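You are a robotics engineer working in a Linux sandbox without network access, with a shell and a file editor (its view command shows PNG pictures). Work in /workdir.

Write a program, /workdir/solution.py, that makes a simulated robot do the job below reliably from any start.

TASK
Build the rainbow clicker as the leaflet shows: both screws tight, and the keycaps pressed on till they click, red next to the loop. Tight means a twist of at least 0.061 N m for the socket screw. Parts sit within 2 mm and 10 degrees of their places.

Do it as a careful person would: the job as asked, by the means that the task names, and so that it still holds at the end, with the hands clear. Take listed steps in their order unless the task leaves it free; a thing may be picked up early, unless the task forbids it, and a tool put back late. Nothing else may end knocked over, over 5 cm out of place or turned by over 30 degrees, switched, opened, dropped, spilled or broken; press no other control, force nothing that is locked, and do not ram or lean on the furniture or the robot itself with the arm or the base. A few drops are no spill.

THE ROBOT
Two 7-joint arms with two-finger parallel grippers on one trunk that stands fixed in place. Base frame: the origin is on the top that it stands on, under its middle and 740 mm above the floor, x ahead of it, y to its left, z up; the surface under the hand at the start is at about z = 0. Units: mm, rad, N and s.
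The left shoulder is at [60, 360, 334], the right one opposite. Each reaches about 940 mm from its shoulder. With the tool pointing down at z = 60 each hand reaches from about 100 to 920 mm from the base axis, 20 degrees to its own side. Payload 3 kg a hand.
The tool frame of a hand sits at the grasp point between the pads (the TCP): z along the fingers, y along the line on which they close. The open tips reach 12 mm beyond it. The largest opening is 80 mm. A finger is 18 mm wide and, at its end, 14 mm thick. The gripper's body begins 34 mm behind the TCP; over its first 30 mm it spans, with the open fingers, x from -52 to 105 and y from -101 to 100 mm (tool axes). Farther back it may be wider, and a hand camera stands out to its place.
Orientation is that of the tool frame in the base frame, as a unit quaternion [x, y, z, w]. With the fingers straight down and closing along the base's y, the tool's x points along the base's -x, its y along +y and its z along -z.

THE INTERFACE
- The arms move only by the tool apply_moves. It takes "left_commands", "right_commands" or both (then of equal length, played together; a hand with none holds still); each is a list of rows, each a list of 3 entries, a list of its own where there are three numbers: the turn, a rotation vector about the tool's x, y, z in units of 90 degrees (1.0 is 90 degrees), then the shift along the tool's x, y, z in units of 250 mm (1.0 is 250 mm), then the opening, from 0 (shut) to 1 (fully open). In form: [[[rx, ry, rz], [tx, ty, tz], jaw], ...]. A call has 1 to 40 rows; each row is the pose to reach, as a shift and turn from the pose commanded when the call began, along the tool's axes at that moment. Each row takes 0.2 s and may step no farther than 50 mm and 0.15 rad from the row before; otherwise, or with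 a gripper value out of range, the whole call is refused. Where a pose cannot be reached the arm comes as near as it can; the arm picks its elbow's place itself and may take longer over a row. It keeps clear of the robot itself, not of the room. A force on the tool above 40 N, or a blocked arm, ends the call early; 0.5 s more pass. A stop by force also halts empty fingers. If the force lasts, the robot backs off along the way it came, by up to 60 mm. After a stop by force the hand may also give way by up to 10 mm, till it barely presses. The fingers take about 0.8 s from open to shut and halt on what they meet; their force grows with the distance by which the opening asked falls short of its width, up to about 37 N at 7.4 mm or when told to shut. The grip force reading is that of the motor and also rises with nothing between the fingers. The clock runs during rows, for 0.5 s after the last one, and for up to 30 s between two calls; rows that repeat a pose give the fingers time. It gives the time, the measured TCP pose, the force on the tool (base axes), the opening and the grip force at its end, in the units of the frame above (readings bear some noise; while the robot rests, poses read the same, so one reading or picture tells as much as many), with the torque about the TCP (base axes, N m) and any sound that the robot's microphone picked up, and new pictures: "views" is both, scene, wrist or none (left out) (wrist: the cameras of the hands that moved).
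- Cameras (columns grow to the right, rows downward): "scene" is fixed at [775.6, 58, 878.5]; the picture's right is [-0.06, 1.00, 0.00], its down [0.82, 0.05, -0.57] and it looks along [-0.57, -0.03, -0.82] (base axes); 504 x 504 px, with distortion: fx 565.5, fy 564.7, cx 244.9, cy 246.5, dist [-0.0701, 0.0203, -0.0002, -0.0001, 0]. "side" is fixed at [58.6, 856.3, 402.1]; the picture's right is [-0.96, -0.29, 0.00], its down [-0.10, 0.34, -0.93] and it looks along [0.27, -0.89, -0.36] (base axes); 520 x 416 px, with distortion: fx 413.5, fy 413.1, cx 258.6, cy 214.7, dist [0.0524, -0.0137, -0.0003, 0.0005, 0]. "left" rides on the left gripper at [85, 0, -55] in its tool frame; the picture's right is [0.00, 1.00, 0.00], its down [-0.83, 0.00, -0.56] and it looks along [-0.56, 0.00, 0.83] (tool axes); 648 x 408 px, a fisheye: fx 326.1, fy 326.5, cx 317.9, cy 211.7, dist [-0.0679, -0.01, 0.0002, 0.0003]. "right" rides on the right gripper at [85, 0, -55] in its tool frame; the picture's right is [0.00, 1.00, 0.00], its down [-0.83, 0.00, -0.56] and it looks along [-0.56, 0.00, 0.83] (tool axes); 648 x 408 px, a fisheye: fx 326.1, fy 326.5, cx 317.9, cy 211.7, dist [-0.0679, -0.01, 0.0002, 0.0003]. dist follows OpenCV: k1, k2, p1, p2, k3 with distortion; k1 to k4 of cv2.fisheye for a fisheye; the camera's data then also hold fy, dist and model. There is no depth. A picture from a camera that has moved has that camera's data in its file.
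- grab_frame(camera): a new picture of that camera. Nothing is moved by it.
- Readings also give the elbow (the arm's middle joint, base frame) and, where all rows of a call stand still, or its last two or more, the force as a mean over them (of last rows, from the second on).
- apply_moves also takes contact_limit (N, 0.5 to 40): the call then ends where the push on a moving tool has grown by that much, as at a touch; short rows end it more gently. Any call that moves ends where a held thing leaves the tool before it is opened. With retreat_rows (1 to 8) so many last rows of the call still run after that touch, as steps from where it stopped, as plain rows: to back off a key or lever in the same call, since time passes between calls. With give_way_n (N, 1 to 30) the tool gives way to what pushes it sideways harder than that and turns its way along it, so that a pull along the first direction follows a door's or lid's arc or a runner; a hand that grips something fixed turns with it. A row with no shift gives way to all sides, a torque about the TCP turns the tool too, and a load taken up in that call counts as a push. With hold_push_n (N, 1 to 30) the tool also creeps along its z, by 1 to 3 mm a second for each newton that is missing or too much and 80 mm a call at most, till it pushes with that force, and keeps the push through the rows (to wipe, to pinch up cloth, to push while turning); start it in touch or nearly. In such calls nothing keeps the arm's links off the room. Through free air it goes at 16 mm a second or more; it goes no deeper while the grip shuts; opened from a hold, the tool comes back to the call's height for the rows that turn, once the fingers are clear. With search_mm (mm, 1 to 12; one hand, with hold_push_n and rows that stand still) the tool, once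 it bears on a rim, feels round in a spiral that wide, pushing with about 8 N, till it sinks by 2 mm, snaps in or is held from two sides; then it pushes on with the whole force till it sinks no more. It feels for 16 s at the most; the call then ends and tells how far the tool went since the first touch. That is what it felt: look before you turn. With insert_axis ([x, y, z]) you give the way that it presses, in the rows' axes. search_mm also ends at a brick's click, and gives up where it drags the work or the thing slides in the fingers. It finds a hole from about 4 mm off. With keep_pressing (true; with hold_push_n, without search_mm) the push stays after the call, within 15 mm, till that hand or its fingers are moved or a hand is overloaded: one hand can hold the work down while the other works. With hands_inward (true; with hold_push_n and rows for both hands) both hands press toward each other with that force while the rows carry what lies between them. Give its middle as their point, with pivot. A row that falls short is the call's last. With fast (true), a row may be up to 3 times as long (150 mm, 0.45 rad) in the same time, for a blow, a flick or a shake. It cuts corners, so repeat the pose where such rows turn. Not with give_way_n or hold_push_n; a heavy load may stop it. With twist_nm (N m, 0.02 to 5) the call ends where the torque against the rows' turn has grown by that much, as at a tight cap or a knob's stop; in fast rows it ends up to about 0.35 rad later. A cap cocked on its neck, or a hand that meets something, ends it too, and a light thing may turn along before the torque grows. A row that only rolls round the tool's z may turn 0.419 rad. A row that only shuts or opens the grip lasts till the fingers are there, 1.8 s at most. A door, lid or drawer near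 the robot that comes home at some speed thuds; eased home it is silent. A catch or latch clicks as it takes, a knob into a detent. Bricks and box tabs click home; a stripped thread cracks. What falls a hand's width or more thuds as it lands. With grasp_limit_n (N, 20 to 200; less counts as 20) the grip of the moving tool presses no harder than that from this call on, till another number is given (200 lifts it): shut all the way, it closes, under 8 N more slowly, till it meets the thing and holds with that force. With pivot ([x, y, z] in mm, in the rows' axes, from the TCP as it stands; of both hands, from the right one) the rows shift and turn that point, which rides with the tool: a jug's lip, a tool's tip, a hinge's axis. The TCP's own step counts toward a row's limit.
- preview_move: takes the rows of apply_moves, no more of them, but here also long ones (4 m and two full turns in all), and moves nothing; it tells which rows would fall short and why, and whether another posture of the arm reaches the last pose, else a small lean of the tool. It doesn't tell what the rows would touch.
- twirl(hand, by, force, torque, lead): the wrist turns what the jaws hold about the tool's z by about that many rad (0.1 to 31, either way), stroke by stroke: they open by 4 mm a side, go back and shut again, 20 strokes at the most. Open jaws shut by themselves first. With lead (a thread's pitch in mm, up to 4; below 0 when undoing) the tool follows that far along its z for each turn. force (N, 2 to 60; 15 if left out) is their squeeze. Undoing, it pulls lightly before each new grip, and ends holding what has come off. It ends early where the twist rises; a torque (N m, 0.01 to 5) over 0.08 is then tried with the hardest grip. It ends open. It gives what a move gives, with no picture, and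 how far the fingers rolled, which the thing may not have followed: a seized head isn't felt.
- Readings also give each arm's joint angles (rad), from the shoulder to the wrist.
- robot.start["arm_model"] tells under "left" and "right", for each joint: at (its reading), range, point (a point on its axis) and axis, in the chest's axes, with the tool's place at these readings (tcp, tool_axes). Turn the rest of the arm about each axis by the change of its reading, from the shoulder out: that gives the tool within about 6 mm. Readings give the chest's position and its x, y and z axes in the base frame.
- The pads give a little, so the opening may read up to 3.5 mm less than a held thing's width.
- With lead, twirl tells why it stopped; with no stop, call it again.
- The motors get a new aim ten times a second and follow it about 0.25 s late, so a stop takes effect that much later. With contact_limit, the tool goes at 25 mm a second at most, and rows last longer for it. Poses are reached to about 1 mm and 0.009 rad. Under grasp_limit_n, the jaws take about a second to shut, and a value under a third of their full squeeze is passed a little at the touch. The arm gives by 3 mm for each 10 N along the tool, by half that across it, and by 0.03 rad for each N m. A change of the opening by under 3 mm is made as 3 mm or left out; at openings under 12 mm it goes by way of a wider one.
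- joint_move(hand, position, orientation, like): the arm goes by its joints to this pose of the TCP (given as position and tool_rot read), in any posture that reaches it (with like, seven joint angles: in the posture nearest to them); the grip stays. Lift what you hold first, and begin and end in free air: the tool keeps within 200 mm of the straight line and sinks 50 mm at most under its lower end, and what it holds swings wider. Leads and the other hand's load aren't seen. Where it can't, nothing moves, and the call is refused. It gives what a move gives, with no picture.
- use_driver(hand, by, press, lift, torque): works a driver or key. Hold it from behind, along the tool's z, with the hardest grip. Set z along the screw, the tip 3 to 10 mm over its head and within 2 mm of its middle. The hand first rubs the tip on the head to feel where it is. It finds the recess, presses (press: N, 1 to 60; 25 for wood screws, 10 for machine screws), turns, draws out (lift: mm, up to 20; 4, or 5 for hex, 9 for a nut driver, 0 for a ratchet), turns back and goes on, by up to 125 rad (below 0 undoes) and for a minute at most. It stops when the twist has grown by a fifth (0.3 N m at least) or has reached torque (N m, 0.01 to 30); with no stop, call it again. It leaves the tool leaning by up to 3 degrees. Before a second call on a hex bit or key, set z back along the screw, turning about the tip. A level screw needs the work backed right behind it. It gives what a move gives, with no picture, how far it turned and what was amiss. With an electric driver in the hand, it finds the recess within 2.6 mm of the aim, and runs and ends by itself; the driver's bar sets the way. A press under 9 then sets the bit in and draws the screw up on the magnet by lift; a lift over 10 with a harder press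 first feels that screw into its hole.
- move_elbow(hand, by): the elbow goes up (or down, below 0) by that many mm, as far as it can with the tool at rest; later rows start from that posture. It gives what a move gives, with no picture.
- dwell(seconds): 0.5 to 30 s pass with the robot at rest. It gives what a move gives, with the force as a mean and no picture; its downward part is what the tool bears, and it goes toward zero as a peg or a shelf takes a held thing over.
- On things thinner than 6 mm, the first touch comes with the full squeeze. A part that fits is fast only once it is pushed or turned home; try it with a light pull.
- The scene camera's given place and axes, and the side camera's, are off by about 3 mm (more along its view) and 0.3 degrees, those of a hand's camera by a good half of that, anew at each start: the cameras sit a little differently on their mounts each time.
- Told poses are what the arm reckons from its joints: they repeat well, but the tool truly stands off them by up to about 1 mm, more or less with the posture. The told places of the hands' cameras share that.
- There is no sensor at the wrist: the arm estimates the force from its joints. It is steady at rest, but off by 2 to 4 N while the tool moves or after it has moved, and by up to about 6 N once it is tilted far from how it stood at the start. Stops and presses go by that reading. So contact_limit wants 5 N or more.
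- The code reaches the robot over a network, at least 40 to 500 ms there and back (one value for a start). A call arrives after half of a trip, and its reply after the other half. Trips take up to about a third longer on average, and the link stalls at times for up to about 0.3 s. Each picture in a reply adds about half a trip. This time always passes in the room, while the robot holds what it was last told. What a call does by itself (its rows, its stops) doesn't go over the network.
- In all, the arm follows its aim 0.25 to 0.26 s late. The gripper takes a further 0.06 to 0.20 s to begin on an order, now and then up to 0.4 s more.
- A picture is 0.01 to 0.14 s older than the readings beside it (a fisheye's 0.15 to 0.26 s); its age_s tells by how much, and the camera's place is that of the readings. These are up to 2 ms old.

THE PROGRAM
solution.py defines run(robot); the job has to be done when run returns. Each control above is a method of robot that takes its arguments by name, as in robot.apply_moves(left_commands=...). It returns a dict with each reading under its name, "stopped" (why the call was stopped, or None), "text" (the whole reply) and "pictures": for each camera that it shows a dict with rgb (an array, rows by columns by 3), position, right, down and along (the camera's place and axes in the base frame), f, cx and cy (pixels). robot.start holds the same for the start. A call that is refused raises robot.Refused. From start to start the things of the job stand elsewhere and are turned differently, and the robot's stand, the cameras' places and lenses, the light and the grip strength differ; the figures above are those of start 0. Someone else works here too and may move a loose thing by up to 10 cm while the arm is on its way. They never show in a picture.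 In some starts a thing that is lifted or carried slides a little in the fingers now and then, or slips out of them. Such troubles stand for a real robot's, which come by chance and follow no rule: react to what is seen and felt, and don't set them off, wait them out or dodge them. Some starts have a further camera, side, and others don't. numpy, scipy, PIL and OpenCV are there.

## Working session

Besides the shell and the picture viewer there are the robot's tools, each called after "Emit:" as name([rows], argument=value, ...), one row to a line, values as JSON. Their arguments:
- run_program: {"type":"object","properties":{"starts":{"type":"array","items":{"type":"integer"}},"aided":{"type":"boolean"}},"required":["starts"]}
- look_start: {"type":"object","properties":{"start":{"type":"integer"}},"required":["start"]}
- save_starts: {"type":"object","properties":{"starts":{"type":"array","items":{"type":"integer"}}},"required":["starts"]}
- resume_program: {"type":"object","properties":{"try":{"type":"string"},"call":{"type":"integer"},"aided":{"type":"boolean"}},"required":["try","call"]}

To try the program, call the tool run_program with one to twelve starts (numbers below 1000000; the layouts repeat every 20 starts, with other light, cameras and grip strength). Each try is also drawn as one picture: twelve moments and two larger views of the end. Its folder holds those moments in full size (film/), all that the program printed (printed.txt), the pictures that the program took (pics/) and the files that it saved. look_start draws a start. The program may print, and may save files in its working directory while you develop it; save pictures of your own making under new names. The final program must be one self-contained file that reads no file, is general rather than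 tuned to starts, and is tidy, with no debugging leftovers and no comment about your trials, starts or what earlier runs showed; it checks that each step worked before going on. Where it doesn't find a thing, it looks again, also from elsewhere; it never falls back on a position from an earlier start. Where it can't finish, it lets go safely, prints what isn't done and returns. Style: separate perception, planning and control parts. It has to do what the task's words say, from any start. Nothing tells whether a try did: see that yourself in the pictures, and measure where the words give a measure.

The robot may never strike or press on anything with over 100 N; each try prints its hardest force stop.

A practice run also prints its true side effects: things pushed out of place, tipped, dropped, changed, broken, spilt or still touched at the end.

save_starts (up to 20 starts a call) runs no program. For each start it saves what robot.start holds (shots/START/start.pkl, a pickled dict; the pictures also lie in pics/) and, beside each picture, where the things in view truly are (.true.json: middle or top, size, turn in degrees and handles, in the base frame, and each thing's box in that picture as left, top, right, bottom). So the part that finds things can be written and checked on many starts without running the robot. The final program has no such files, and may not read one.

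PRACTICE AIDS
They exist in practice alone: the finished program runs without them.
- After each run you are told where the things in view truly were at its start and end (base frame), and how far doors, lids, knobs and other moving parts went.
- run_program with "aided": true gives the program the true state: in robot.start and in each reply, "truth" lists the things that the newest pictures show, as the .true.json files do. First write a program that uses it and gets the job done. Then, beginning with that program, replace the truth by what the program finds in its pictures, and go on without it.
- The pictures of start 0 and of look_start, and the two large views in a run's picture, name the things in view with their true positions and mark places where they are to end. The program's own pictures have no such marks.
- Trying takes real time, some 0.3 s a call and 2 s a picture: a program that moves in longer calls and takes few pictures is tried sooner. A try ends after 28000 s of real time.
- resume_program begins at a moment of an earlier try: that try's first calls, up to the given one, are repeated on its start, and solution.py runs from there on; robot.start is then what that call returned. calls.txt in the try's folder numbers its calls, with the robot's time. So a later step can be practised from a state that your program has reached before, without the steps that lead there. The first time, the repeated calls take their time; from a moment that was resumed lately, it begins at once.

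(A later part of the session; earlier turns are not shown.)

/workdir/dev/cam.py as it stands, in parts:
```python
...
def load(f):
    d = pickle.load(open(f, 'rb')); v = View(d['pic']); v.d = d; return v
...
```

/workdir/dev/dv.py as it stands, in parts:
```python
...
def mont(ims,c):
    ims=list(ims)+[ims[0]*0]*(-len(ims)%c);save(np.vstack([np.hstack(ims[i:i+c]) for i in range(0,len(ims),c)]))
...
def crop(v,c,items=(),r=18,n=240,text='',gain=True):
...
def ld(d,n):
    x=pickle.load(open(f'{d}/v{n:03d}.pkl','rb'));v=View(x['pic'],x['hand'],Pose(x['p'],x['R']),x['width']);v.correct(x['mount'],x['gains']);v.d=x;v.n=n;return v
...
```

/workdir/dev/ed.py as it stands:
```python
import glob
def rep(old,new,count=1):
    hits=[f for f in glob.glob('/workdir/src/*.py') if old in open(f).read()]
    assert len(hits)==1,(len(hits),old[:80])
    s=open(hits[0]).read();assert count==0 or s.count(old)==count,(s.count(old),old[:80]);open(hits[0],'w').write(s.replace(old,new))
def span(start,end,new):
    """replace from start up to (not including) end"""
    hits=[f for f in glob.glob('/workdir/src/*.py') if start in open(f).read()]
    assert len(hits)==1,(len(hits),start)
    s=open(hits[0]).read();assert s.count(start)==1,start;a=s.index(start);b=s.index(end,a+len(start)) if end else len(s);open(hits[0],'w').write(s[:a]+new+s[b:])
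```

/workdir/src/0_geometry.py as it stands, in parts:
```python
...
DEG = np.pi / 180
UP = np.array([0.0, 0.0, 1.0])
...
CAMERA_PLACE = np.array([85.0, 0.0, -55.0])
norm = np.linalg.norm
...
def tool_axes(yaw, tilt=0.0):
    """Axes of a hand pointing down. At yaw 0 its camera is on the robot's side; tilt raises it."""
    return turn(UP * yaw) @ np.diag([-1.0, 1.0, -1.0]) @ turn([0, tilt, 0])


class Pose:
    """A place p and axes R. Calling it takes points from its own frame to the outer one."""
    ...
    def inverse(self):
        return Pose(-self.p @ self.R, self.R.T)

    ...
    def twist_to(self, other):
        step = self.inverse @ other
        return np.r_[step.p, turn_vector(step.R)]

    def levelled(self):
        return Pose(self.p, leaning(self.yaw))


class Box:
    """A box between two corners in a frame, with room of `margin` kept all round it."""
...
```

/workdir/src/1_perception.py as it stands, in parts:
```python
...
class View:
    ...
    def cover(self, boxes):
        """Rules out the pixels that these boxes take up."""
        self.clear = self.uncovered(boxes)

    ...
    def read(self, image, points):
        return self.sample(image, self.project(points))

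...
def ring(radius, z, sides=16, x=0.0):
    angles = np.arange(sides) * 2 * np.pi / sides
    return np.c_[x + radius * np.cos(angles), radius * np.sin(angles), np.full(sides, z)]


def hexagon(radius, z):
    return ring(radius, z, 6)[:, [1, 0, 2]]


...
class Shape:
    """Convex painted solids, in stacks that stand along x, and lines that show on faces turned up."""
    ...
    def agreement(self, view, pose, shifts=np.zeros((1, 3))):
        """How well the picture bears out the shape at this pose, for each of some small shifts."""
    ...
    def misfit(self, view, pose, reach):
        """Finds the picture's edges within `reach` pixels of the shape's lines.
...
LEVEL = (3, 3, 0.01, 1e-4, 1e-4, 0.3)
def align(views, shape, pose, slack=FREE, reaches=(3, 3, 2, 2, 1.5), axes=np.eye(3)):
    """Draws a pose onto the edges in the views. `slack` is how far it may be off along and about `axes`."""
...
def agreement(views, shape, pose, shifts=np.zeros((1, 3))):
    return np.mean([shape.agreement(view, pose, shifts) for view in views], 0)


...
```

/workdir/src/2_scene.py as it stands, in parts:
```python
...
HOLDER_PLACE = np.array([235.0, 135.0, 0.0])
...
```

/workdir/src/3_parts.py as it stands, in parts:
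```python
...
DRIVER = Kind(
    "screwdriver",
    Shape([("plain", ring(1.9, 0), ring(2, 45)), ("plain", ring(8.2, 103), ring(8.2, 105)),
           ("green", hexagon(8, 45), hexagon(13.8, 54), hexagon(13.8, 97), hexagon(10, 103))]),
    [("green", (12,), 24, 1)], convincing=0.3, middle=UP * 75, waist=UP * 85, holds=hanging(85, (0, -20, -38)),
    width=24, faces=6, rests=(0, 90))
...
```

View /workdir/pics/a.png

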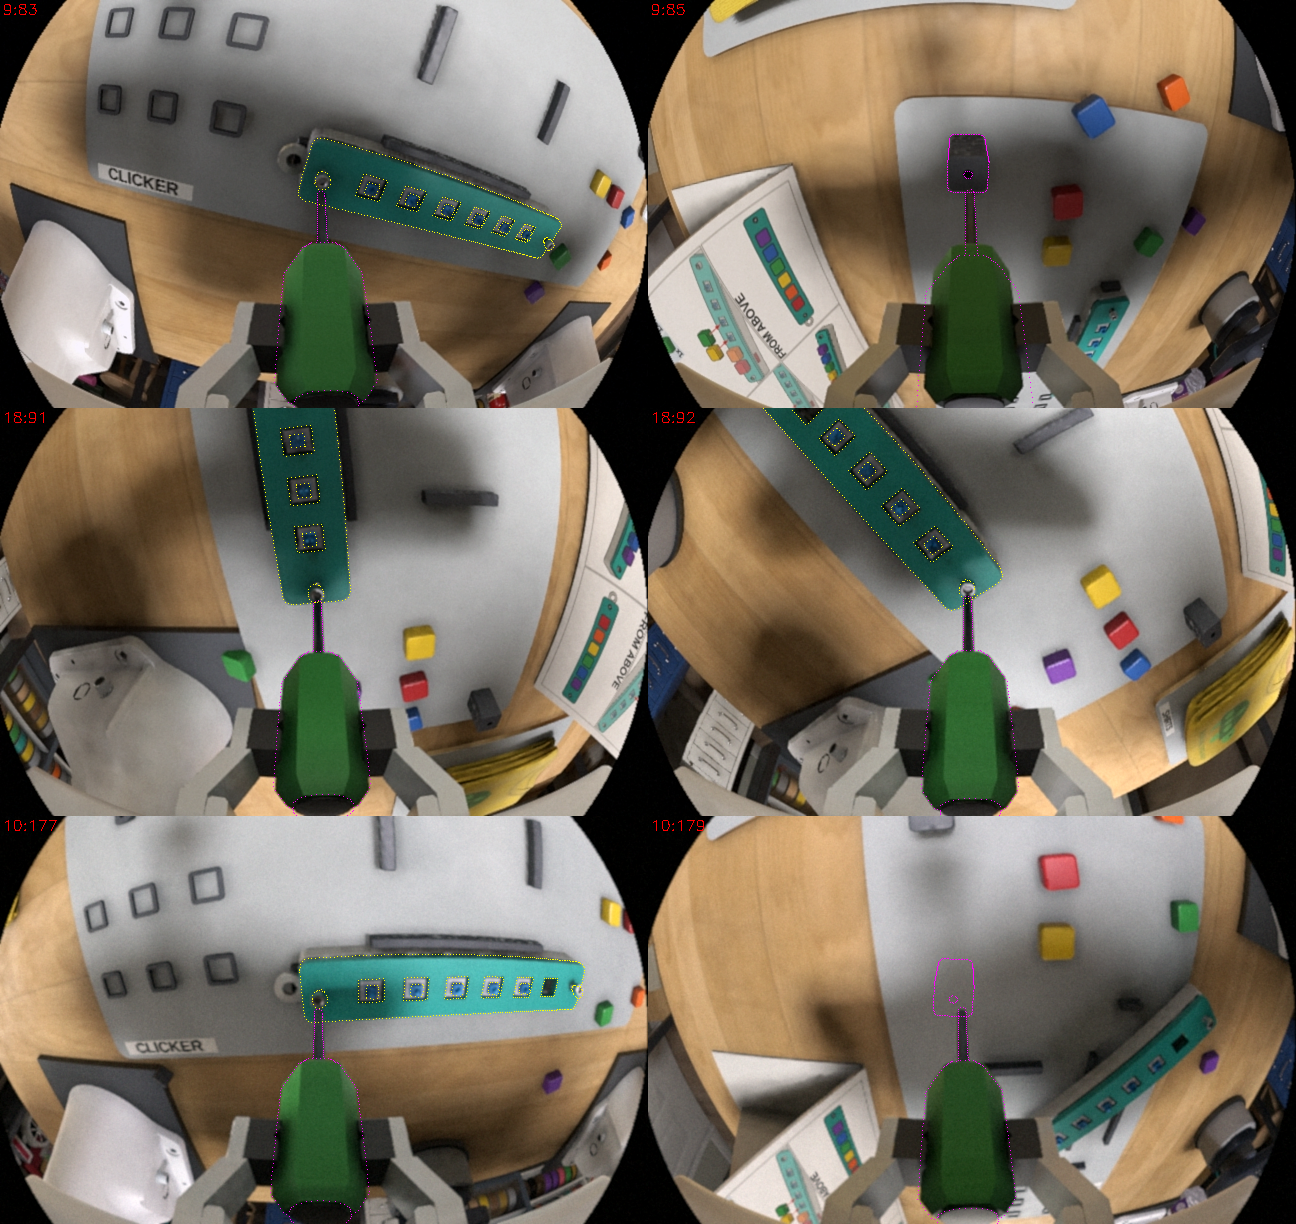

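```bash
cd /workdir && awk '/STEP 10/,/STEP 11/' runs/027_start10/log.txt | grep -v "by -0.1" | cut -c1-170 | head -44; echo;  awk '/STEP 10/,/STEP 12/' runs/027_start18/log.txt | grep -v "by -0.1\|torque grew" | cut -c1-170 | head -75; grep -n "PAINTS = " -A6 src/1_perception.py
```

```text
1506.8 STEP 10 tighten -94.0 real 1999
1519.5   take see the screwdriver right c3 [ 413.69 -184.08  129.53] y-150.0 t180.0 [ 0.6 -0.  -0.1  2.7  0.   0.4 -0.1] cpu0.1
1524.2   take see the screwdriver right c3 [ 396.37 -136.45   84.71] y-90.0 t120.0 [ 0.8  0.5  0.   2.1 -0.6  1.4 -0.3] cpu0.1
1528.8   take take the screwdriver right c0 [ 396.74 -193.81   84.53] y-84.4 t180.0 [ 0.6 -0.1 -0.1  2.8 -0.   0.4 -1.2] cpu0.1
1529.9     pick v176 d [-1.02 -0.06 -0.  ] [-0.   0.   2.1] ag0.54 es0.42 TRUE [ 0.4 -1.2 -0. ] y-86.0 t0
1540.2     grip 24.0 [ 0.7 -1.4  2.1] 32.0
1547.8   take bring the screwdriver to its place right c25 [238.7  125.21 109.99] y120.0 t179.9 [ 1.1  0.3  0.1  2.3 -0.1  0.5 -1.9] cpu0.4
1549.0     fit_hold v177 d [1.41 0.18 2.62] [ 0.4  0.7 -0. ] ag0.68 es0.78 TRUE [-0.6 -0.4 -3.2] y-3.0 t0
1549.0     measure_case v177 d [ 0.46  0.1  -0.  ] [0.  0.  0.4] ag0.73 es0.79 
1560.0     spin [-94.7   0.4  18.1] [-0.4 -3.7 20.4] -> [-94.5   0.1  15.2] [-0.5 -1.5 15. ] tw 0.01 0.04 by 4.19
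1571.8     spin [-94.1   0.2  15.3] [-0.5 -1.6  8.5] -> [-93.8   0.3  14.8] [-0.6 -0.4  7.4] tw 0.09 -0.05 by 4.19
1589.0     spin [-94.2   0.4  15.1] [-0.6 -2.8  9.6] -> [-94.    0.6  14.1] [ 0.9 -3.   6.8] tw -0.02 0.03 by 4.19
1605.2     spin [-94.5   0.3  14.1] [-0.8 -2.8  6.5] -> [-94.1   0.5  13.8] [ 0.9 -2.1  5. ] tw 0.1 -0.02 by 4.18
1616.8     spin [-94.3   0.1  13.9] [ 0.4 -3.1  5.3] -> [-94.4   0.3  13. ] [ 0.7 -2.1  7.1] tw 0.02 0.04 by 4.19
1630.3     spin [-94.5  -0.   13. ] [-0.3 -2.6  7.5] -> [-94.3   0.   12.5] [ 0.3 -1.6  5.5] tw -0.03 -0.03 by 4.19
1642.6     spin [-94.5   0.6  12.7] [-1.  -2.2  9. ] -> [-94.3   0.4  11.9] [ 0.2 -2.1  6.7] tw 0.06 0.0 by 4.19
1655.6     spin [-94.3   0.2  12.1] [-0.3 -1.6  5. ] -> [-94.1   0.4  11.7] [-1.2  0.6  6.1] tw 0.27 0.15 by 4.18
1669.4     spin [-94.5   0.2  11.5] [ 0.  -2.9  6.5] -> [-94.3   0.8  10.8] [-0.8 -2.5  7. ] tw 0.0 0.09 by 4.18
1680.2    STOP right the torque grew by the amount asked None [-1.3 -1.8  1.8] 23.3
1680.2     spin [-94.5   0.1  10.8] [-0.8 -2.6  7.1] -> [-94.7   0.8  11. ] [-1.3 -1.8  1.8] tw 0.01 0.04 by 0.89
1689.2    STOP right the torque grew by the amount asked None [-0.6 -1.4  1.8] 23.3
1689.2     spin [-94.7   0.7  12.5] [ 1.2 -1.9 11.1] -> [-94.8   0.8  12.7] [-0.6 -1.4  1.8] tw -0.07 0.05 by 0.51
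1693.0 SETBACK the screw does not turn v177
1702.6   take bring the screwdriver to its place right c25 [240.96 123.25 107.34] y150.0 t179.1 [ 1.3  0.3 -0.1  2.4  0.   0.5 -2.5] cpu0.3
1703.7     fit_hold v178 d [ 0.56 -0.42  0.9 ] [-0.3 -0.3 -0. ] ag0.76 es0.80 TRUE [-0.9 -0.3 -2.5] y30.0 t1
1703.7     fit_hold v178 d [ 0.74 -0.42  0.  ] [-0.3 -1.2 -0. ] ag0.76 es0.77 TRUE [-0.4  0.  -1.6] y30.0 t1
1703.7     measure_case v178 d [ 0.04 -0.21 -0.  ] [0. 0. 0.] ag0.71 es0.79 
1709.3    STOP right the torque grew by the amount asked None [ 0.2 -0.1 -0.5] 23.3
1709.3     spin [-94.5   0.9  12.6] [0.5 0.1 4.8] -> [-93.9   0.2  11. ] [ 0.2 -0.1 -0.5] tw 0.06 0.02 by 0.69
1718.1    STOP right the torque grew by the amount asked None [ 0.4 -1.9  1.4] 23.3
1718.1     spin [-94.1   0.4  11.3] [ 0.3 -2.4  5.2] -> [-93.9   0.7  10.8] [ 0.4 -1.9  1.4] tw -0.06 0.14 by 0.53
1728.2    STOP right the torque grew by the amount asked None [ 0.6 -1.3  1.6] 23.3
1728.2     spin [-94.6   0.6  12.5] [-0.4 -3.9 11.6] -> [-93.8   0.5  11.1] [ 0.6 -1.3  1.6] tw 0.06 0.05 by 0.81
1737.3    STOP right the torque grew by the amount asked None [ 0.3 -0.9  0.6] 23.3
1737.3     spin [-94.5   0.6  12.5] [-0.2 -0.7  8.1] -> [-94.    1.5  10.9] [ 0.3 -0.9  0.6] tw 0.07 -0.01 by 1.08
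1746.4    STOP right the torque grew by the amount asked None [-0.1  0.2 -0.4] 23.3
1746.4     spin [-94.5   0.9  11.2] [ 1.2 -0.1  4.5] -> [-94.3   1.   11.1] [-0.1  0.2 -0.4] tw 0.02 0.09 by 0.58
1750.4 SETBACK the screw does not turn v178
1762.8   take the holder right c-9 [ 396.9  -190.85   82.55] y-86.1 t179.1 [ 0.9 -0.1 -0.5  2.8 -0.1  0.5 -1.1] cpu0.1
1763.9     fit_hold v179 d [0.94 2.58 0.94] [ 1.  -2.2  0. ] ag0.69 es0.65 TRUE [-0.4  1.3 -3.1] y-86.0 t1
1763.9     stow v179 d [0. 0. 0.] [0. 0. 0.] ag-0.55 es0.00 
1768.1     press 5.49 went 5.5 to 112.07 [-0.1 -1.6  0.2] 23.3
1772.7     press 30.99 went 27.2 to 84.87 [ 0.9 -0.8  2.1] 23.3
1778.9     press 5.89 went 5.6 to 112.37 [ 1.2 -0.7  1.3] 23.3

1019.8 STEP 10 tighten -94.0 real 1499
1026.0   take see the screwdriver right c3 [ 362.27 -279.5    86.7 ] y-90.0 t120.0 [ 0.2  0.3  0.5  2.5 -0.9  1.3 -0.2] cpu0.2
1033.3   take see the screwdriver right c20 [ 402.42 -433.05  131.22] y150.0 t120.0 [-0.4  0.4  0.   2.2  0.2  1.6  0.1] cpu0.5
1043.0   take take the screwdriver right c50 [ 362.29 -336.92   86.52] y35.1 t160.0 [-0.1 -0.2  0.3  2.8 -0.2  0.8 -3.5] cpu0.7
1044.2     pick v84 d [-1.68 -0.32  0.  ] [0.  0.  1.7] ag0.63 es0.45 TRUE [ 0.9  1.2 -1. ] y-83.0 t0
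1051.0     grip 23.5 [ 0.3  3.1 -0.4] 35.9
1056.8   take bring the screwdriver to its place right c25 [191.12 -24.22 111.  ] y-150.0 t159.7 [ 0.4  0.   0.8  2.6 -0.2  0.8 -3.3] cpu0.3
1058.0     fit_hold v85 d [ 1.91 -0.6   2.48] [1.3 0.6 0.1] ag0.78 es0.77 TRUE [-0.4 -0.5 -2.7] y-30.0 t0
1058.0     measure_case v85 d [ 0.04  0.19 -0.  ] [-0.  -0.  -0.2] ag0.71 es0.89 
1065.9    STOP right the force on the tool passed its limit at 40 N (the readings are from after the stop) None [-1.8  3.2  0.2] 23.5
1065.9     spin [-95.2   0.7  17.6] [-1.4 -1.4 22.1] -> [-95.5   0.7  15.4] [-1.8  3.2  0.2] tw 0.14 -0.12 by 3.22
1065.9 SETBACK the right arm was stopped: stopped in row 13 (right hand): the force on the tool passed its limit at 40 N (the readings are from after the stop); the comma
1081.2   take bring the screwdriver to its place right c25 [190.32 -24.67 108.54] y-150.0 t158.3 [ 0.8  0.   0.5  2.6 -0.2  0.9 -3.3] cpu0.4
1082.4     fit_hold v86 d [ 4.41 -0.01  1.81] [2.9 1.9 0.1] ag0.80 es0.62 TRUE [-1.2 -0.4 -2.7] y-30.0 t2
1082.4     measure_case v86 d [ 0.09  0.01 -0.  ] [ 0.  -0.   0.2] ag0.73 es0.93 
1093.7     spin [-94.9   0.1  15.9] [-4.4  0.  15.5] -> [-94.5  -2.   14.5] [-4.5  1.  13. ] tw 0.18 -0.16 by 4.19
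1107.0     spin [-94.2  -0.4  14.6] [-2.2  1.1 10.8] -> [-94.   -1.2  13.8] [-2.6  2.1  7.7] tw 0.16 -0.1 by 4.19
1119.3     spin [-94.8   0.8  16.6] [-1.6 -0.8 19.3] -> [-93.3  -1.7  12.5] [-3.2  1.1  4.1] tw 0.17 -0.21 by 4.2
1131.8     spin [-94.9   0.9  15.5] [-2.5 -1.8 18.1] -> [-93.4  -1.9  11.9] [-3.9  1.1  9.3] tw 0.12 -0.06 by 4.19
1145.4     spin [-94.4   0.3  14.8] [-0.6 -1.8 18.3] -> [-93.3  -2.4  11. ] [-2.6  1.1  7.4] tw 0.14 -0.01 by 4.2
1158.8     spin [-94.9   0.8  13.9] [-0.3  1.1 17.4] -> [-93.3  -2.7  10.4] [-4.3 -1.4  8.3] tw 0.07 -0.11 by 4.19
1172.1     spin [-94.9  -0.1  13.4] [-2.   1.  18.2] -> [-93.9  -2.9   9.8] [-2.6  1.2 10.2] tw 0.23 -0.09 by 4.19
1185.7     spin [-95.3   0.6  12.7] [-3.9 -1.9 16.1] -> [-93.4  -2.7   9.1] [-6.9  1.9 10.7] tw 0.17 -0.09 by 4.19
1199.3     spin [-94.1   0.4  12.1] [-1.9 -1.7 17.6] -> [-93.7  -2.   10.2] [-4.7 -1.4 11.6] tw 0.2 -0.02 by 4.19
1213.7     spin [-94.7  -0.4  11.2] [-2.7  0.1 16.6] -> [-93.8  -2.    8.2] [-2.4  0.3  1.6] tw 0.22 -0.05 by 4.2
1227.2     spin [-94.3  -0.3  11.1] [-2.  -0.8 13.8] -> [-94.3  -2.1   8.1] [0.9 0.5 1.4] tw 0.15 0.26 by 4.15
1239.3     spin [-94.2   0.   10.6] [-3.3 -0.6 17. ] -> [-95.8   0.8   7.6] [-2.8  1.6 -0.9] tw 0.19 0.23 by 1.12
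1245.1 STEP 11 tighten 94.0 real 1917
1245.1 SETBACK found no way to bring the screwdriver to its place v86
1252.9   take the holder right c-9 [ 362.35 -336.26   82.03] y36.5 t154.8 [ 1.5 -0.4 -1.4  2.7 -0.7  1.1 -3.1] cpu0.0
1254.1     fit_hold v87 d [ 0.04 -0.46  3.2 ] [ 0.6 -0.1  0. ] ag0.77 es0.68 TRUE [-0.3  1.  -2.4] y-83.0 t2
1254.1     stow v87 d [ 0.08  0.1  -0.  ] [-0.   0.   5.1] ag0.39 es0.76 
1259.6     press 5.37 went 5.0 to 107.68 [0.5 0.1 0. ] 23.5
1264.6     press 31.37 went 29.0 to 78.68 [-0.6 -0.4  4.5] 23.5
1273.5   take see the screwdriver right c3 [ 362.04 -278.26   88.07] y-90.0 t120.0 [ 1.8  0.6 -1.   2.6 -0.3  0.9 -0.7] cpu0.2
1274.6    elbow [ 1.83  0.62 -1.05  2.62 -0.27  0.95 -0.66] [ 0.93  0.3  -0.26  2.58 -0.75  1.18 -0.28]
1282.8   take see the screwdriver right c20 [ 402.2  -431.81  132.58] y150.0 t120.0 [ 0.4  0.5 -0.7  2.1  0.4  1.7 -0.1] cpu0.4
1291.3    posture right True [ 0.31 -0.78 -0.61  2.38 -0.42  1.45 -0.1 ] [-0.51 -0.61  0.    2.4  -0.    1.35 -0.51] [-0.51 -0.61  0.    2.4  -0.    1.35 -0.52]
1297.1   take take the screwdriver left c0 [ 362.75 -334.92   87.89] y158.9 t179.1 [ 0.7  1.   0.7  1.2 -0.7  1.1  1.1] cpu0.1
1298.3     pick v90 d [ 0.11 -0.26  0.  ] [-0.  -0.  -0.6] ag0.40 es0.28 TRUE [-1.2 -0.2 -2.4] y-83.0 t2
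1305.6     grip 23.5 [ 1.5 -2.2 -1.3] 36.4
1314.4   take bring the screwdriver to its place left c100 [ 212.44 -212.5   111.22] y30.0 t179.5 [ 0.4  0.7  1.   2.  -0.8  0.9  0.2] cpu0.2
1315.6     fit_hold v91 d [1.48 0.49 1.59] [-1.1 -0.3  0. ] ag0.82 es0.74 TRUE [-0.8 -0.9 -3.7] y-150.0 t1
1315.6     measure_case v91 d [-0.18 -0.    0.  ] [-0.  -0.  -0.1] ag0.51 es0.86 
1323.9     spin [95.6 -0.5 17.6] [ 3.7 -3.8  6.6] -> [94.4 -2.3 16.2] [-0.9  0.2 15.9] tw 0.23 0.2 by 1.05
1336.5     spin [95.  -0.4 15.9] [-0.1 -1.8  7.3] -> [93.5 -1.5 15.6] [1.  2.6 8.2] tw 0.24 0.12 by 1.05
1345.3     spin [94.1 -0.4 18.9] [ 1.1  0.8 14.4] -> [94.  -0.6 15.7] [ 0.7 -2.6  9.9] tw 0.12 0.04 by 1.04
1354.0     spin [94.8 -0.4 16. ] [ 3.3 -1.8  5.5] -> [93.6 -0.6 15.6] [-0.4 -2.4  6. ] tw -0.02 0.04 by 1.04
1363.3     spin [94.4  0.1 15.9] [3.5 1.1 9.3] -> [93.6 -0.9 15.4] [0.3 1.2 9.7] tw 0.16 0.12 by 1.04
1371.8     spin [94.5  0.2 15.4] [ 3.1 -1.9  7. ] -> [93.7 -0.6 15.4] [ 1.4 -0.8  4.5] tw 0.11 0.12 by 1.05
1380.1     spin [94.7  0.4 15.3] [ 0.9 -1.5  4.2] -> [93.4 -0.8 15.3] [ 0.3 -3.5  5.4] tw 0.15 0.07 by 1.05
1388.3     spin [94.5  0.2 15.2] [ 1.3 -0.4  6.1] -> [93.5 -1.1 15. ] [0.6 0.1 6.5] tw 0.19 0.16 by 1.05
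1396.4     spin [95.1  0.2 15. ] [ 2.8 -0.5 13.9] -> [93.9 -0.8 14.8] [0.5 2.2 6.5] tw 0.17 0.05 by 1.05
1405.0     spin [94.1  0.  17.9] [ 1.7  0.5 15.8] -> [94.6 -0.8 16.4] [1.1 0.4 9.6] tw 0.18 0.11 by 1.05
1415.0     spin [93.6  0.6 17.8] [1.4 0.1 9.4] -> [94.7 -0.6 16.5] [0.2 0.2 6.8] tw 0.07 0.15 by 1.04
1424.4     spin [94.3  0.1 17.6] [ 2.3  0.5 10.1] -> [94.7 -0.6 16.3] [3.1 0.  6.7] tw 0.23 0.04 by 1.05
1432.7     spin [93.5 -0.6 17.6] [-0.4 -1.8  7. ] -> [94.1 -0.8 17.1] [ 0.8 -3.2  3.1] tw 0.14 0.13 by 1.04
1440.7     spin [93.9  0.2 17.7] [ 2.6 -1.   5.8] -> [94.3 -0.6 16.2] [ 2.6 -4.   2.6] tw 0.19 0.05 by 1.05
1449.6     spin [94.   0.3 17.5] [ 0.2  1.  12.6] -> [93.9 -0.5 14.9] [ 0.  -2.7  5.4] tw 0.14 0.07 by 1.05
1459.3     spin [94.6  0.  17.5] [ 0.9  0.1 12.6] -> [94.4 -0.5 16. ] [-0.2  0.6  8.1] tw 0.16 0.06 by 1.05
1468.7     spin [93.7 -0.7 17.3] [ 2.8  0.9 13. ] -> [93.9 -2.1 17.5] [ 0.4  1.  11.6] tw 0.05 0.2 by 1.04
1471.9 SETBACK the screw does not turn v91
1476.5   take bring the screwdriver to its place left c100 [ 210.55 -212.06  109.64] y-0.0 t179.2 [ 0.3  0.8  1.   2.  -0.9  0.9 -0.2] cpu0.1
1477.8     fit_hold v92 d [ 3.04 -0.74  1.03] [-1.5  1.6 -0.1] ag0.82 es0.72 TRUE [-1.  -0.5 -3.5] y-180.0 t3
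1477.8     measure_case v92 d [-0.16  0.02  0.  ] [-0.  -0.  -0.1] ag0.62 es0.81 
1483.7     spin [94.6 -0.3 18.4] [-0.2  1.8 17.8] -> [94.6 -1.  18.2] [ 2.4  1.5 17.4] tw 0.28 0.2 by 1.05
1495.7     spin [93.4  0.6 17.1] [3.  0.  4.2] -> [94.1  0.5 15.5] [ 1.4 -0.4  0.9] tw 0.2 0.21 by 1.05
1504.6     spin [93.8  0.9 15.1] [4.  0.9 7.9] -> [94.4  0.2 15.1] [0.6 1.2 5.4] tw 0.08 0.02 by 1.05
1513.3     spin [93.9  0.3 15.2] [-0.2  0.1  9.6] -> [94.3 -0.1 14.7] [1.8 0.7 6.1] tw 0.04 0.04 by 1.05
1522.1     spin [93.6  0.6 14.9] [ 1.3 -0.4  9.2] -> [94.3 -0.3 14.7] [ 2.4 -1.1  9.2] tw 0.11 0.09 by 1.05
1533.2     spin [93.8  0.2 14.8] [3.2 0.1 7. ] -> [94.3 -0.3 14.5] [ 2.4 -0.5  4.6] tw 0.03 0.22 by 1.05
1542.1     spin [94.3  0.5 14.7] [ 2.4 -0.6  7.1] -> [94.  -0.2 14.6] [1.8 0.1 9.2] tw 0.18 0.17 by 1.05
1550.1     spin [94.3  0.2 14.5] [1.5 1.1 8.2] -> [94.1 -0.6 14.2] [ 3.6 -2.5  4.6] tw 0.11 0.18 by 1.05
1558.7     spin [93.9  0.4 14.4] [-0.8  1.5  8.1] -> [94.  -0.2 14.1] [ 1.6 -3.8  8. ] tw 0.27 0.18 by 1.05
1567.4     spin [93.7  0.3 14.3] [0.2 1.5 8.8] -> [93.9 -0.5 14. ] [ 0.6 -1.4  8.2] tw 0.1 0.12 by 1.05
7:PAINTS = {
8-    "red": (-20, 7, 0.3), "orange": (9, 24, 0.45), "yellow": (40, 66, 0.32),
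9-    "green": (100, 148, 0.25), "blue": (200, 240, 0.3), "purple": (252, 305, 0.22),
10-    "teal": (158, 187, 0.25), "stem": (194, 226, 0.33), "wood": (24, 40, 0.24),
11-}
12-EDGE_DIRECTIONS = 8
13-
```

```bash
cd /workdir && cat > /tmp/t2.py <<'E'
exec(open('/workdir/dev/off.py').read())
import os
V=[]
for f in sorted(glob.glob('/workdir/runs/02[4-7]_start*/v*.pkl')):
    x=pickle.load(open(f,'rb'))
    ts=[t for t in x['truth'] or [] if t['name']=='hex screwdriver']
    if not ts or not x['kit']: continue
    t=ts[0]
    cam=Pose(x['p'],x['R'])(CAMERA_PLACE)
    if norm(cam-t['centre'])<175 and t['tilt']==0 and int(f[-7:-4])>20:
        V.append((os.path.dirname(f),int(f[-7:-4]),t,bool(x['held'])))
print([(d[-11:],n,h) for d,n,t,h in V]);pickle.dump(V,open('/tmp/drv.pkl','wb'))
E
python /tmp/t2.py; sed -n 14,94p src/1_perception.py
```

```text
[('/027_start0', 39, False), ('/027_start0', 40, False), ('/027_start0', 42, False), ('/027_start0', 45, False), ('/027_start0', 46, False), ('/027_start0', 49, False), ('/027_start0', 50, False), ('/027_start0', 54, False), ('/027_start0', 55, False), ('/027_start0', 58, False), ('/027_start0', 59, False), ('/027_start0', 62, False), ('/027_start0', 63, False), ('/027_start0', 66, False), ('/027_start0', 67, False), ('/027_start0', 70, False), ('/027_start0', 71, False), ('/027_start0', 74, False), ('/027_start0', 75, False), ('/027_start0', 78, False), ('/027_start0', 79, False), ('/027_start0', 80, False), ('/027_start0', 89, False), ('/027_start0', 90, False), ('/027_start0', 91, False), ('/027_start0', 92, False), ('/027_start0', 93, False), ('/027_start0', 94, False), ('/027_start0', 95, False), ('/027_start1', 41, False), ('/027_start1', 42, False), ('/027_start1', 43, False), ('/027_start1', 44, False), ('/027_start1',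 45, False), ('/027_start1', 46, False), ('/027_start1', 47, False), ('/027_start1', 48, False), ('/027_start1', 49, False), ('/027_start1', 50, False), ('/027_start1', 51, False), ('/027_start1', 52, False), ('/027_start1', 53, False), ('/027_start1', 54, False), ('/027_start1', 55, False), ('/027_start1', 56, False), ('/027_start1', 57, False), ('/027_start1', 58, False), ('/027_start1', 59, False), ('/027_start1', 60, False), ('/027_start1', 61, False), ('/027_start1', 62, False), ('/027_start1', 63, False), ('/027_start1', 64, False), ('/027_start1', 65, False), ('/027_start1', 66, False), ('/027_start1', 67, False), ('/027_start1', 68, False), ('/027_start1', 69, False), ('/027_start1', 70, False), ('/027_start1', 71, False), ('/027_start1', 72, False), ('/027_start1', 73, False), ('/027_start1', 74, False), ('027_start10', 21, False), ('027_start10', 22, False), ('027_start10', 23, False), ('027_start10', 174, False), ('027_start10', 175, False), ('027_start10', 176, False), ('027_start10', 177, True), ('027_start10', 196, False), ('027_start10', 197, False), ('027_start10', 198, False), ('027_start10', 199, False), ('027_start10', 201, False), ('027_start10', 202, False), ('027_start10', 203, False), ('027_start10', 204, False), ('027_start10', 238, False), ('027_start10', 239, False), ('027_start10', 241, False), ('027_start10', 242, False), ('027_start10', 243, False), ('027_start10', 244, False), ('027_start10', 246, False), ('027_start10', 247, True), ('027_start13', 31, False), ('027_start13', 32, False), ('027_start13', 72, False), ('027_start13', 73, False), ('027_start13', 74, False), ('027_start18', 82, False), ('027_start18', 84, False), ('027_start18', 85, True), ('/027_start9', 48, False), ('/027_start9', 49, False), ('/027_start9', 50, False), ('/027_start9',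 80, False), ('/027_start9', 81, False), ('/027_start9', 82, False), ('/027_start9', 83, True)]

class View:
    """One picture of a hand's fisheye camera."""

    def __init__(self, picture, hand, tool, opening):
        left, _, right = np.linalg.svd(np.column_stack([picture[k] for k in ("right", "down", "along")]))
        self.told = Pose(picture["position"], left @ right)
        self.picture, self.hand, self.tool, self.opening = picture, hand, tool, opening
        self.focal = np.array([picture["f"], picture["fy"]])
        self.centre = np.array([picture["cx"], picture["cy"]])
        self.bend = np.r_[picture["dist"][::-1], 1.0]
        self.correct(np.zeros(6), np.ones(3))

    def correct(self, mount, gains):
        """Starts afresh from the picture, with the camera's true mount and its white balance."""
        for name in ("smooth", "hsv", "backdrop", "edges"):
            vars(self).pop(name, None)
        self.camera = self.told.nudged(mount)
        self.rgb = np.float32(self.picture["rgb"] * gains)
        self.maps = {}
        self.clear = np.zeros(self.rgb.shape[:2], np.uint8)
        cv2.circle(self.clear, [int(c) for c in self.centre], int(0.95 * self.focal[0]), 1, -1)
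        self.clear[:3] = self.clear[-3:] = 0
        self.cover(finger_boxes(self.tool, self.opening))
        rim = self.project(self.tool(lattice([21], np.linspace(-110, 110, 23), [-31])))
        cv2.fillPoly(self.clear, [np.int32(np.vstack([rim, rim[::-1] + [0, 300]]))], 0)

    def cover(self, boxes):
        """Rules out the pixels that these boxes take up."""
        self.clear = self.uncovered(boxes)

    def uncovered(self, boxes):
        """The clear pixels that these boxes do not take up."""
        mask = self.clear.copy()
        for box in boxes:
            points = box.points(3 if box.half.max() < 30 else 9, box.margin)
            points = points[unit(points - self.camera.p) @ self.camera.R[:, 2] > 0.1]
            if len(points):
                cv2.fillConvexPoly(mask, cv2.convexHull(np.int32(np.round(self.project(points)))), 0)
        return mask

    def project(self, points):
        local = (np.asarray(points, float) - self.camera.p) @ self.camera.R
        radius = np.hypot(local[..., 0], local[..., 1]) + 1e-12
        angle = np.arctan2(radius, local[..., 2])
        scale = angle * np.polyval(self.bend, np.minimum(angle, 1.5) ** 2) / radius
        return local[..., :2] * scale[..., None] * self.focal + self.centre

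    def rays(self, pixels):
        flat = (np.asarray(pixels, float) - self.centre) / self.focal
        angle = bent = norm(flat, axis=-1, keepdims=True) + 1e-12
        for _ in range(8):
            angle = bent / np.polyval(self.bend, angle ** 2)
        return np.concatenate([flat / bent * np.sin(angle), np.cos(angle)], -1) @ self.camera.R.T

    def hit(self, pixels, height):
        rays = self.rays(pixels)
        return self.camera.p + rays * (height - self.camera.p[2]) / np.minimum(rays[..., 2:], -1e-3)

    def scale(self, point):
        """Pixels to the millimetre at a point."""
        return self.focal[0] / norm(point - self.camera.p, axis=-1)

    def sample(self, image, pixels):
        flat = np.float32(pixels).reshape(-1, 2)
        rows = np.resize(flat, (len(flat) // 1024 + 1, 1024, 2))
        values = cv2.remap(image, rows, None, cv2.INTER_LINEAR).reshape(-1, *image.shape[2:])
        return values[:len(flat)].reshape(np.shape(pixels)[:-1] + image.shape[2:])

    def read(self, image, points):
        return self.sample(image, self.project(points))

    def sees(self, points):
        return self.read(self.clear, points) > 0

    @cached_property
    def smooth(self):
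        return cv2.GaussianBlur(self.rgb, (0, 0), 0.8)

    @cached_property
    def hsv(self):
```

```bash
cd /workdir && python - <<'E'
import sys;sys.path.insert(0,'dev')
from ed import *
rep('"teal": (158, 187, 0.25), "stem": (194, 226, 0.33), "wood": (24, 40, 0.24),','"teal": (158, 187, 0.25), "stem": (194, 226, 0.33), "wood": (24, 40, 0.24), "handle": (72, 150, 0.3),')
E
cat > /tmp/t3.py <<'E'
exec(open('/workdir/dev/off.py').read())
from scipy.optimize import minimize
G={9:([80,81,82],83,Pose([385.21,-214.14,89.27],tool_axes((180-89.6)*DEG))),10:([174,175,176],177,None),13:([72,73,74],None,None),18:([82,83,84],85,None)}
VV={s:[ld(f'/workdir/runs/027_start{s}',n) for n in g[0]] for s,g in G.items()}
HV={s:ld(f'/workdir/runs/027_start{s}',g[1]) for s,g in G.items() if g[1]}
def shape(p):
    r,z0,r0,z1,z2,r3,z3=p
    return Shape([("plain", ring(1.9, 0), ring(2, z0)), ("plain", ring(8.2, z3), ring(8.2, 105)),("handle", hexagon(r0, z0), hexagon(r, z1), hexagon(r, z2), hexagon(r3, z3))])
p0=np.array([13.8,45,8,54,97,10,103])
def poses(p):
    out={}
    for s,V in VV.items():
        h=Pose(*V[0].d['kit'])@Pose(HOLDER_PLACE);out[s]=align(V,shape(p),h,LEVEL,(8,6,4,3,2,2))
    return out
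for s,V in VV.items():
    h=Pose(*V[0].d['kit'])@Pose(HOLDER_PLACE)
    for v in V: v.cover([Box(h,(-3,-3,0),(3,3,34))]) if 0 else None
def cost(p,ps):
    t=0
    for s,V in VV.items():
        for v in V:
            pts,_,o,n=shape(p).misfit(v,ps[s],4);k=ps[s].inverse(pts)[:,2]>p[1]-.1
            t+=(1/(1+o[k]**2)).sum()
    return -t
p=p0.copy()
for it in range(4):
    ps=poses(p)
    for i in range(7):
        c=[(cost(p+np.eye(7)[i]*d,ps),d) for d in np.array([-1,-.6,-.3,0,.3,.6,1])*(0.4 if i==0 else 1)]
        p[i]+=min(c)[1]
    print(p,min(c)[0])
ps=poses(p);ims=[]
for s,V in VV.items():
    h=Pose(*V[0].d['kit'])@Pose(HOLDER_PLACE)
    print(s,h.twist_to(ps[s]),[ps[s].twist_to(align([v],shape(p),ps[s],LEVEL))[[0,1,5]] for v in V])
    if s in(9,10): ims+=[crop(v,ps[s](UP*70),[(shape(p),ps[s])],r=45,n=400) for v in V]
for s,v in HV.items():
    e=v.tool@Pose(*v.d['held'][1:]);r=align([v],shape(p),e,(8, 1, 8, 0.01, 0.1, 0.01), (12, 10, 8, 6, 4, 3, 2, 2),v.tool.levelled().R)
    print(s,(r.p-e.p)@v.tool.levelled().R,e.twist_to(r)[3:]/DEG,agreement([v],shape(p),r))
mont(ims,3)
E
python /tmp/t3.py
```

```text
[ 13.56  44.     8.3   54.    98.    11.   104.  ] -1214.8130482575966
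[ 13.56  44.     8.3   54.    99.    10.7  104.3 ] -1306.3351474159417
[ 13.56  44.     8.3   53.7   99.    10.1  104.6 ] -1322.523493434488
[ 13.56  43.7    8.3   53.7   99.3   10.1  104.6 ] -1336.800607673492
9 [-0.25 -0.31  0.   -0.   -0.    0.  ] [array([-0.04,  0.59, -0.01]), array([ 0.19, -0.17,  0.  ]), array([-0.05, -0.03, -0.01])]
10 [-0.47  0.21 -0.   -0.    0.    0.  ] [array([ 0.05, -0.1 ,  0.01]), array([ 0.09, -0.01,  0.  ]), array([-0.17,  0.03, -0.01])]
13 [-0.23  0.41  0.    0.   -0.   -0.02] [array([-0.04, -0.09,  0.01]), array([0.13, 0.11, 0.02]), array([-0.32,  0.37,  0.02])]
18 [-0.01 -0.06  0.    0.   -0.   -0.01] [array([-0.35, -0.12,  0.02]), array([-0.11,  0.15,  0.01]), array([ 0.48, -0.55,  0.02])]
9 [ 0.02 -0.04  0.71] [ 0.42  0.99 -0.06] [0.63]
10 [-0.38  0.19  0.91] [ 0.35  1.54 -0.19] [0.67]
18 [ 2.5  -0.59  3.19] [2.4  1.22 0.06] [0.73]
```

View /workdir/pics/a.png

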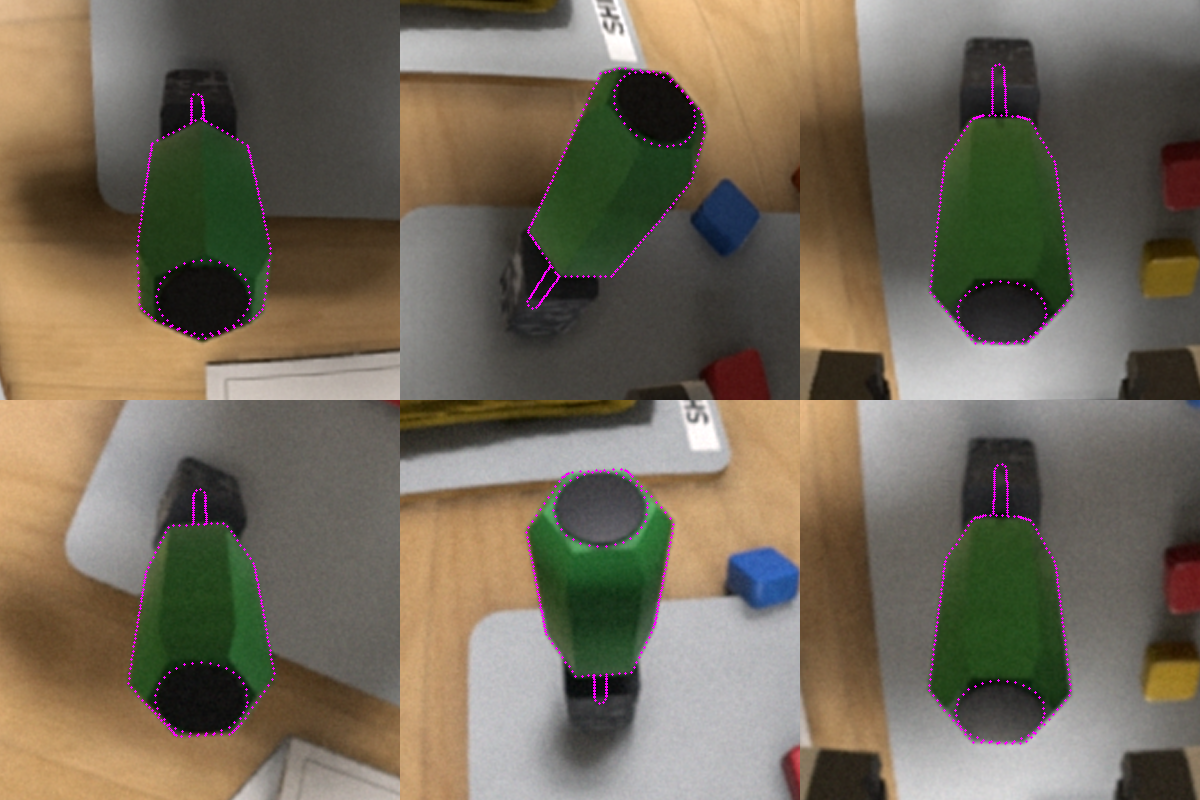

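```bash
cd /workdir && python - <<'E'
import sys;sys.path.insert(0,'dev')
from ed import *
span('    Shape([("plain", ring(1.9, 0), ring(2, 45))','convincing=0.3, middle=UP * 75','''    Shape([("plain", ring(1.9, 0), ring(2, 43.7)), ("plain", ring(8.2, 104.6), ring(8.2, 105.3)),
           ("handle", hexagon(8.3, 43.7), hexagon(13.6, 53.7), hexagon(13.6, 99.3), hexagon(10.1, 104.6))]),
    [("handle", (12,), 24, 1)], ''')
E
cat > /tmp/t4.py <<'E'
exec(open('/workdir/dev/off.py').read())
ims=[]
for s,ns,n,gp in((9,[80,81,82],83,[385.21,-214.14,89.27]),(9,[80,81,82],85,None),(10,[174,175,176],177,[396.74,-193.81,84.53]),(10,0,179,None),(18,0,85,None),(18,0,86,None),(18,0,91,None),(18,0,92,None)):
    d=f'/workdir/runs/027_start{s}';v=ld(d,n);e=v.tool@Pose(*v.d['held'][1:])
    r=align([v],DRIVER.shape,e,(8, 1, 8, 0.01, 0.1, 0.01), (12, 10, 8, 6, 4, 3, 2, 2),v.tool.levelled().R)
    h=v.tool.inverse@r
    print(s,n,(r.p-e.p)@v.tool.levelled().R,e.twist_to(r)[3:]/DEG,agreement([v],DRIVER.shape,r),'held tip',h.p,'handle',h(UP*85))
    ims.append(crop(v,r(UP*12),[(DRIVER.shape,r)],r=16,n=300,text=f'{s}:{n}'))
mont(ims,4)
E
python /tmp/t4.py
```

```text
9 83 [-0.27 -0.01  0.77] [ 0.47  1.16 -0.06] [0.63] held tip [-0.2   0.01 84.55] handle [ 1.52  0.7  -0.43]
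9 85 [ 0.86 -0.39 -0.63] [-0.27 -2.02 -0.17] [0.73] held tip [ 2.69  0.35 83.3 ] handle [ 0.6   0.56 -1.67]
10 177 [-0.44  0.19  0.8 ] [ 0.34  1.45 -0.19] [0.66] held tip [-0.62 -0.19 84.87] handle [ 1.67  0.32 -0.1 ]
10 179 [-0.28  2.58 -1.06] [ 1.05 -1.99  0.1 ] [0.7] held tip [ 1.69 -2.34 84.11] handle [-0.03 -0.26 -0.85]
18 85 [ 2.38 -0.59  3.08] [2.51 1.28 0.05] [0.75] held tip [30.52  0.59 75.72] handle [-2.85  0.38 -2.46]
18 86 [ 5.54 -0.07  3.17] [3.81 2.35 0.03] [0.77] held tip [34.25  0.66 71.44] handle [-3.31  0.62 -4.82]
18 91 [-0.42  0.46 -0.32] [-0.5  -0.59  0.04] [0.8] held tip [-0.83 -0.46 85.23] handle [-0.34  0.68  0.23]
18 92 [ 1.04 -0.79 -0.94] [-0.87  1.21 -0.02] [0.79] held tip [ 2.11  0.29 84.27] handle [-0.37  0.52 -0.69]
```

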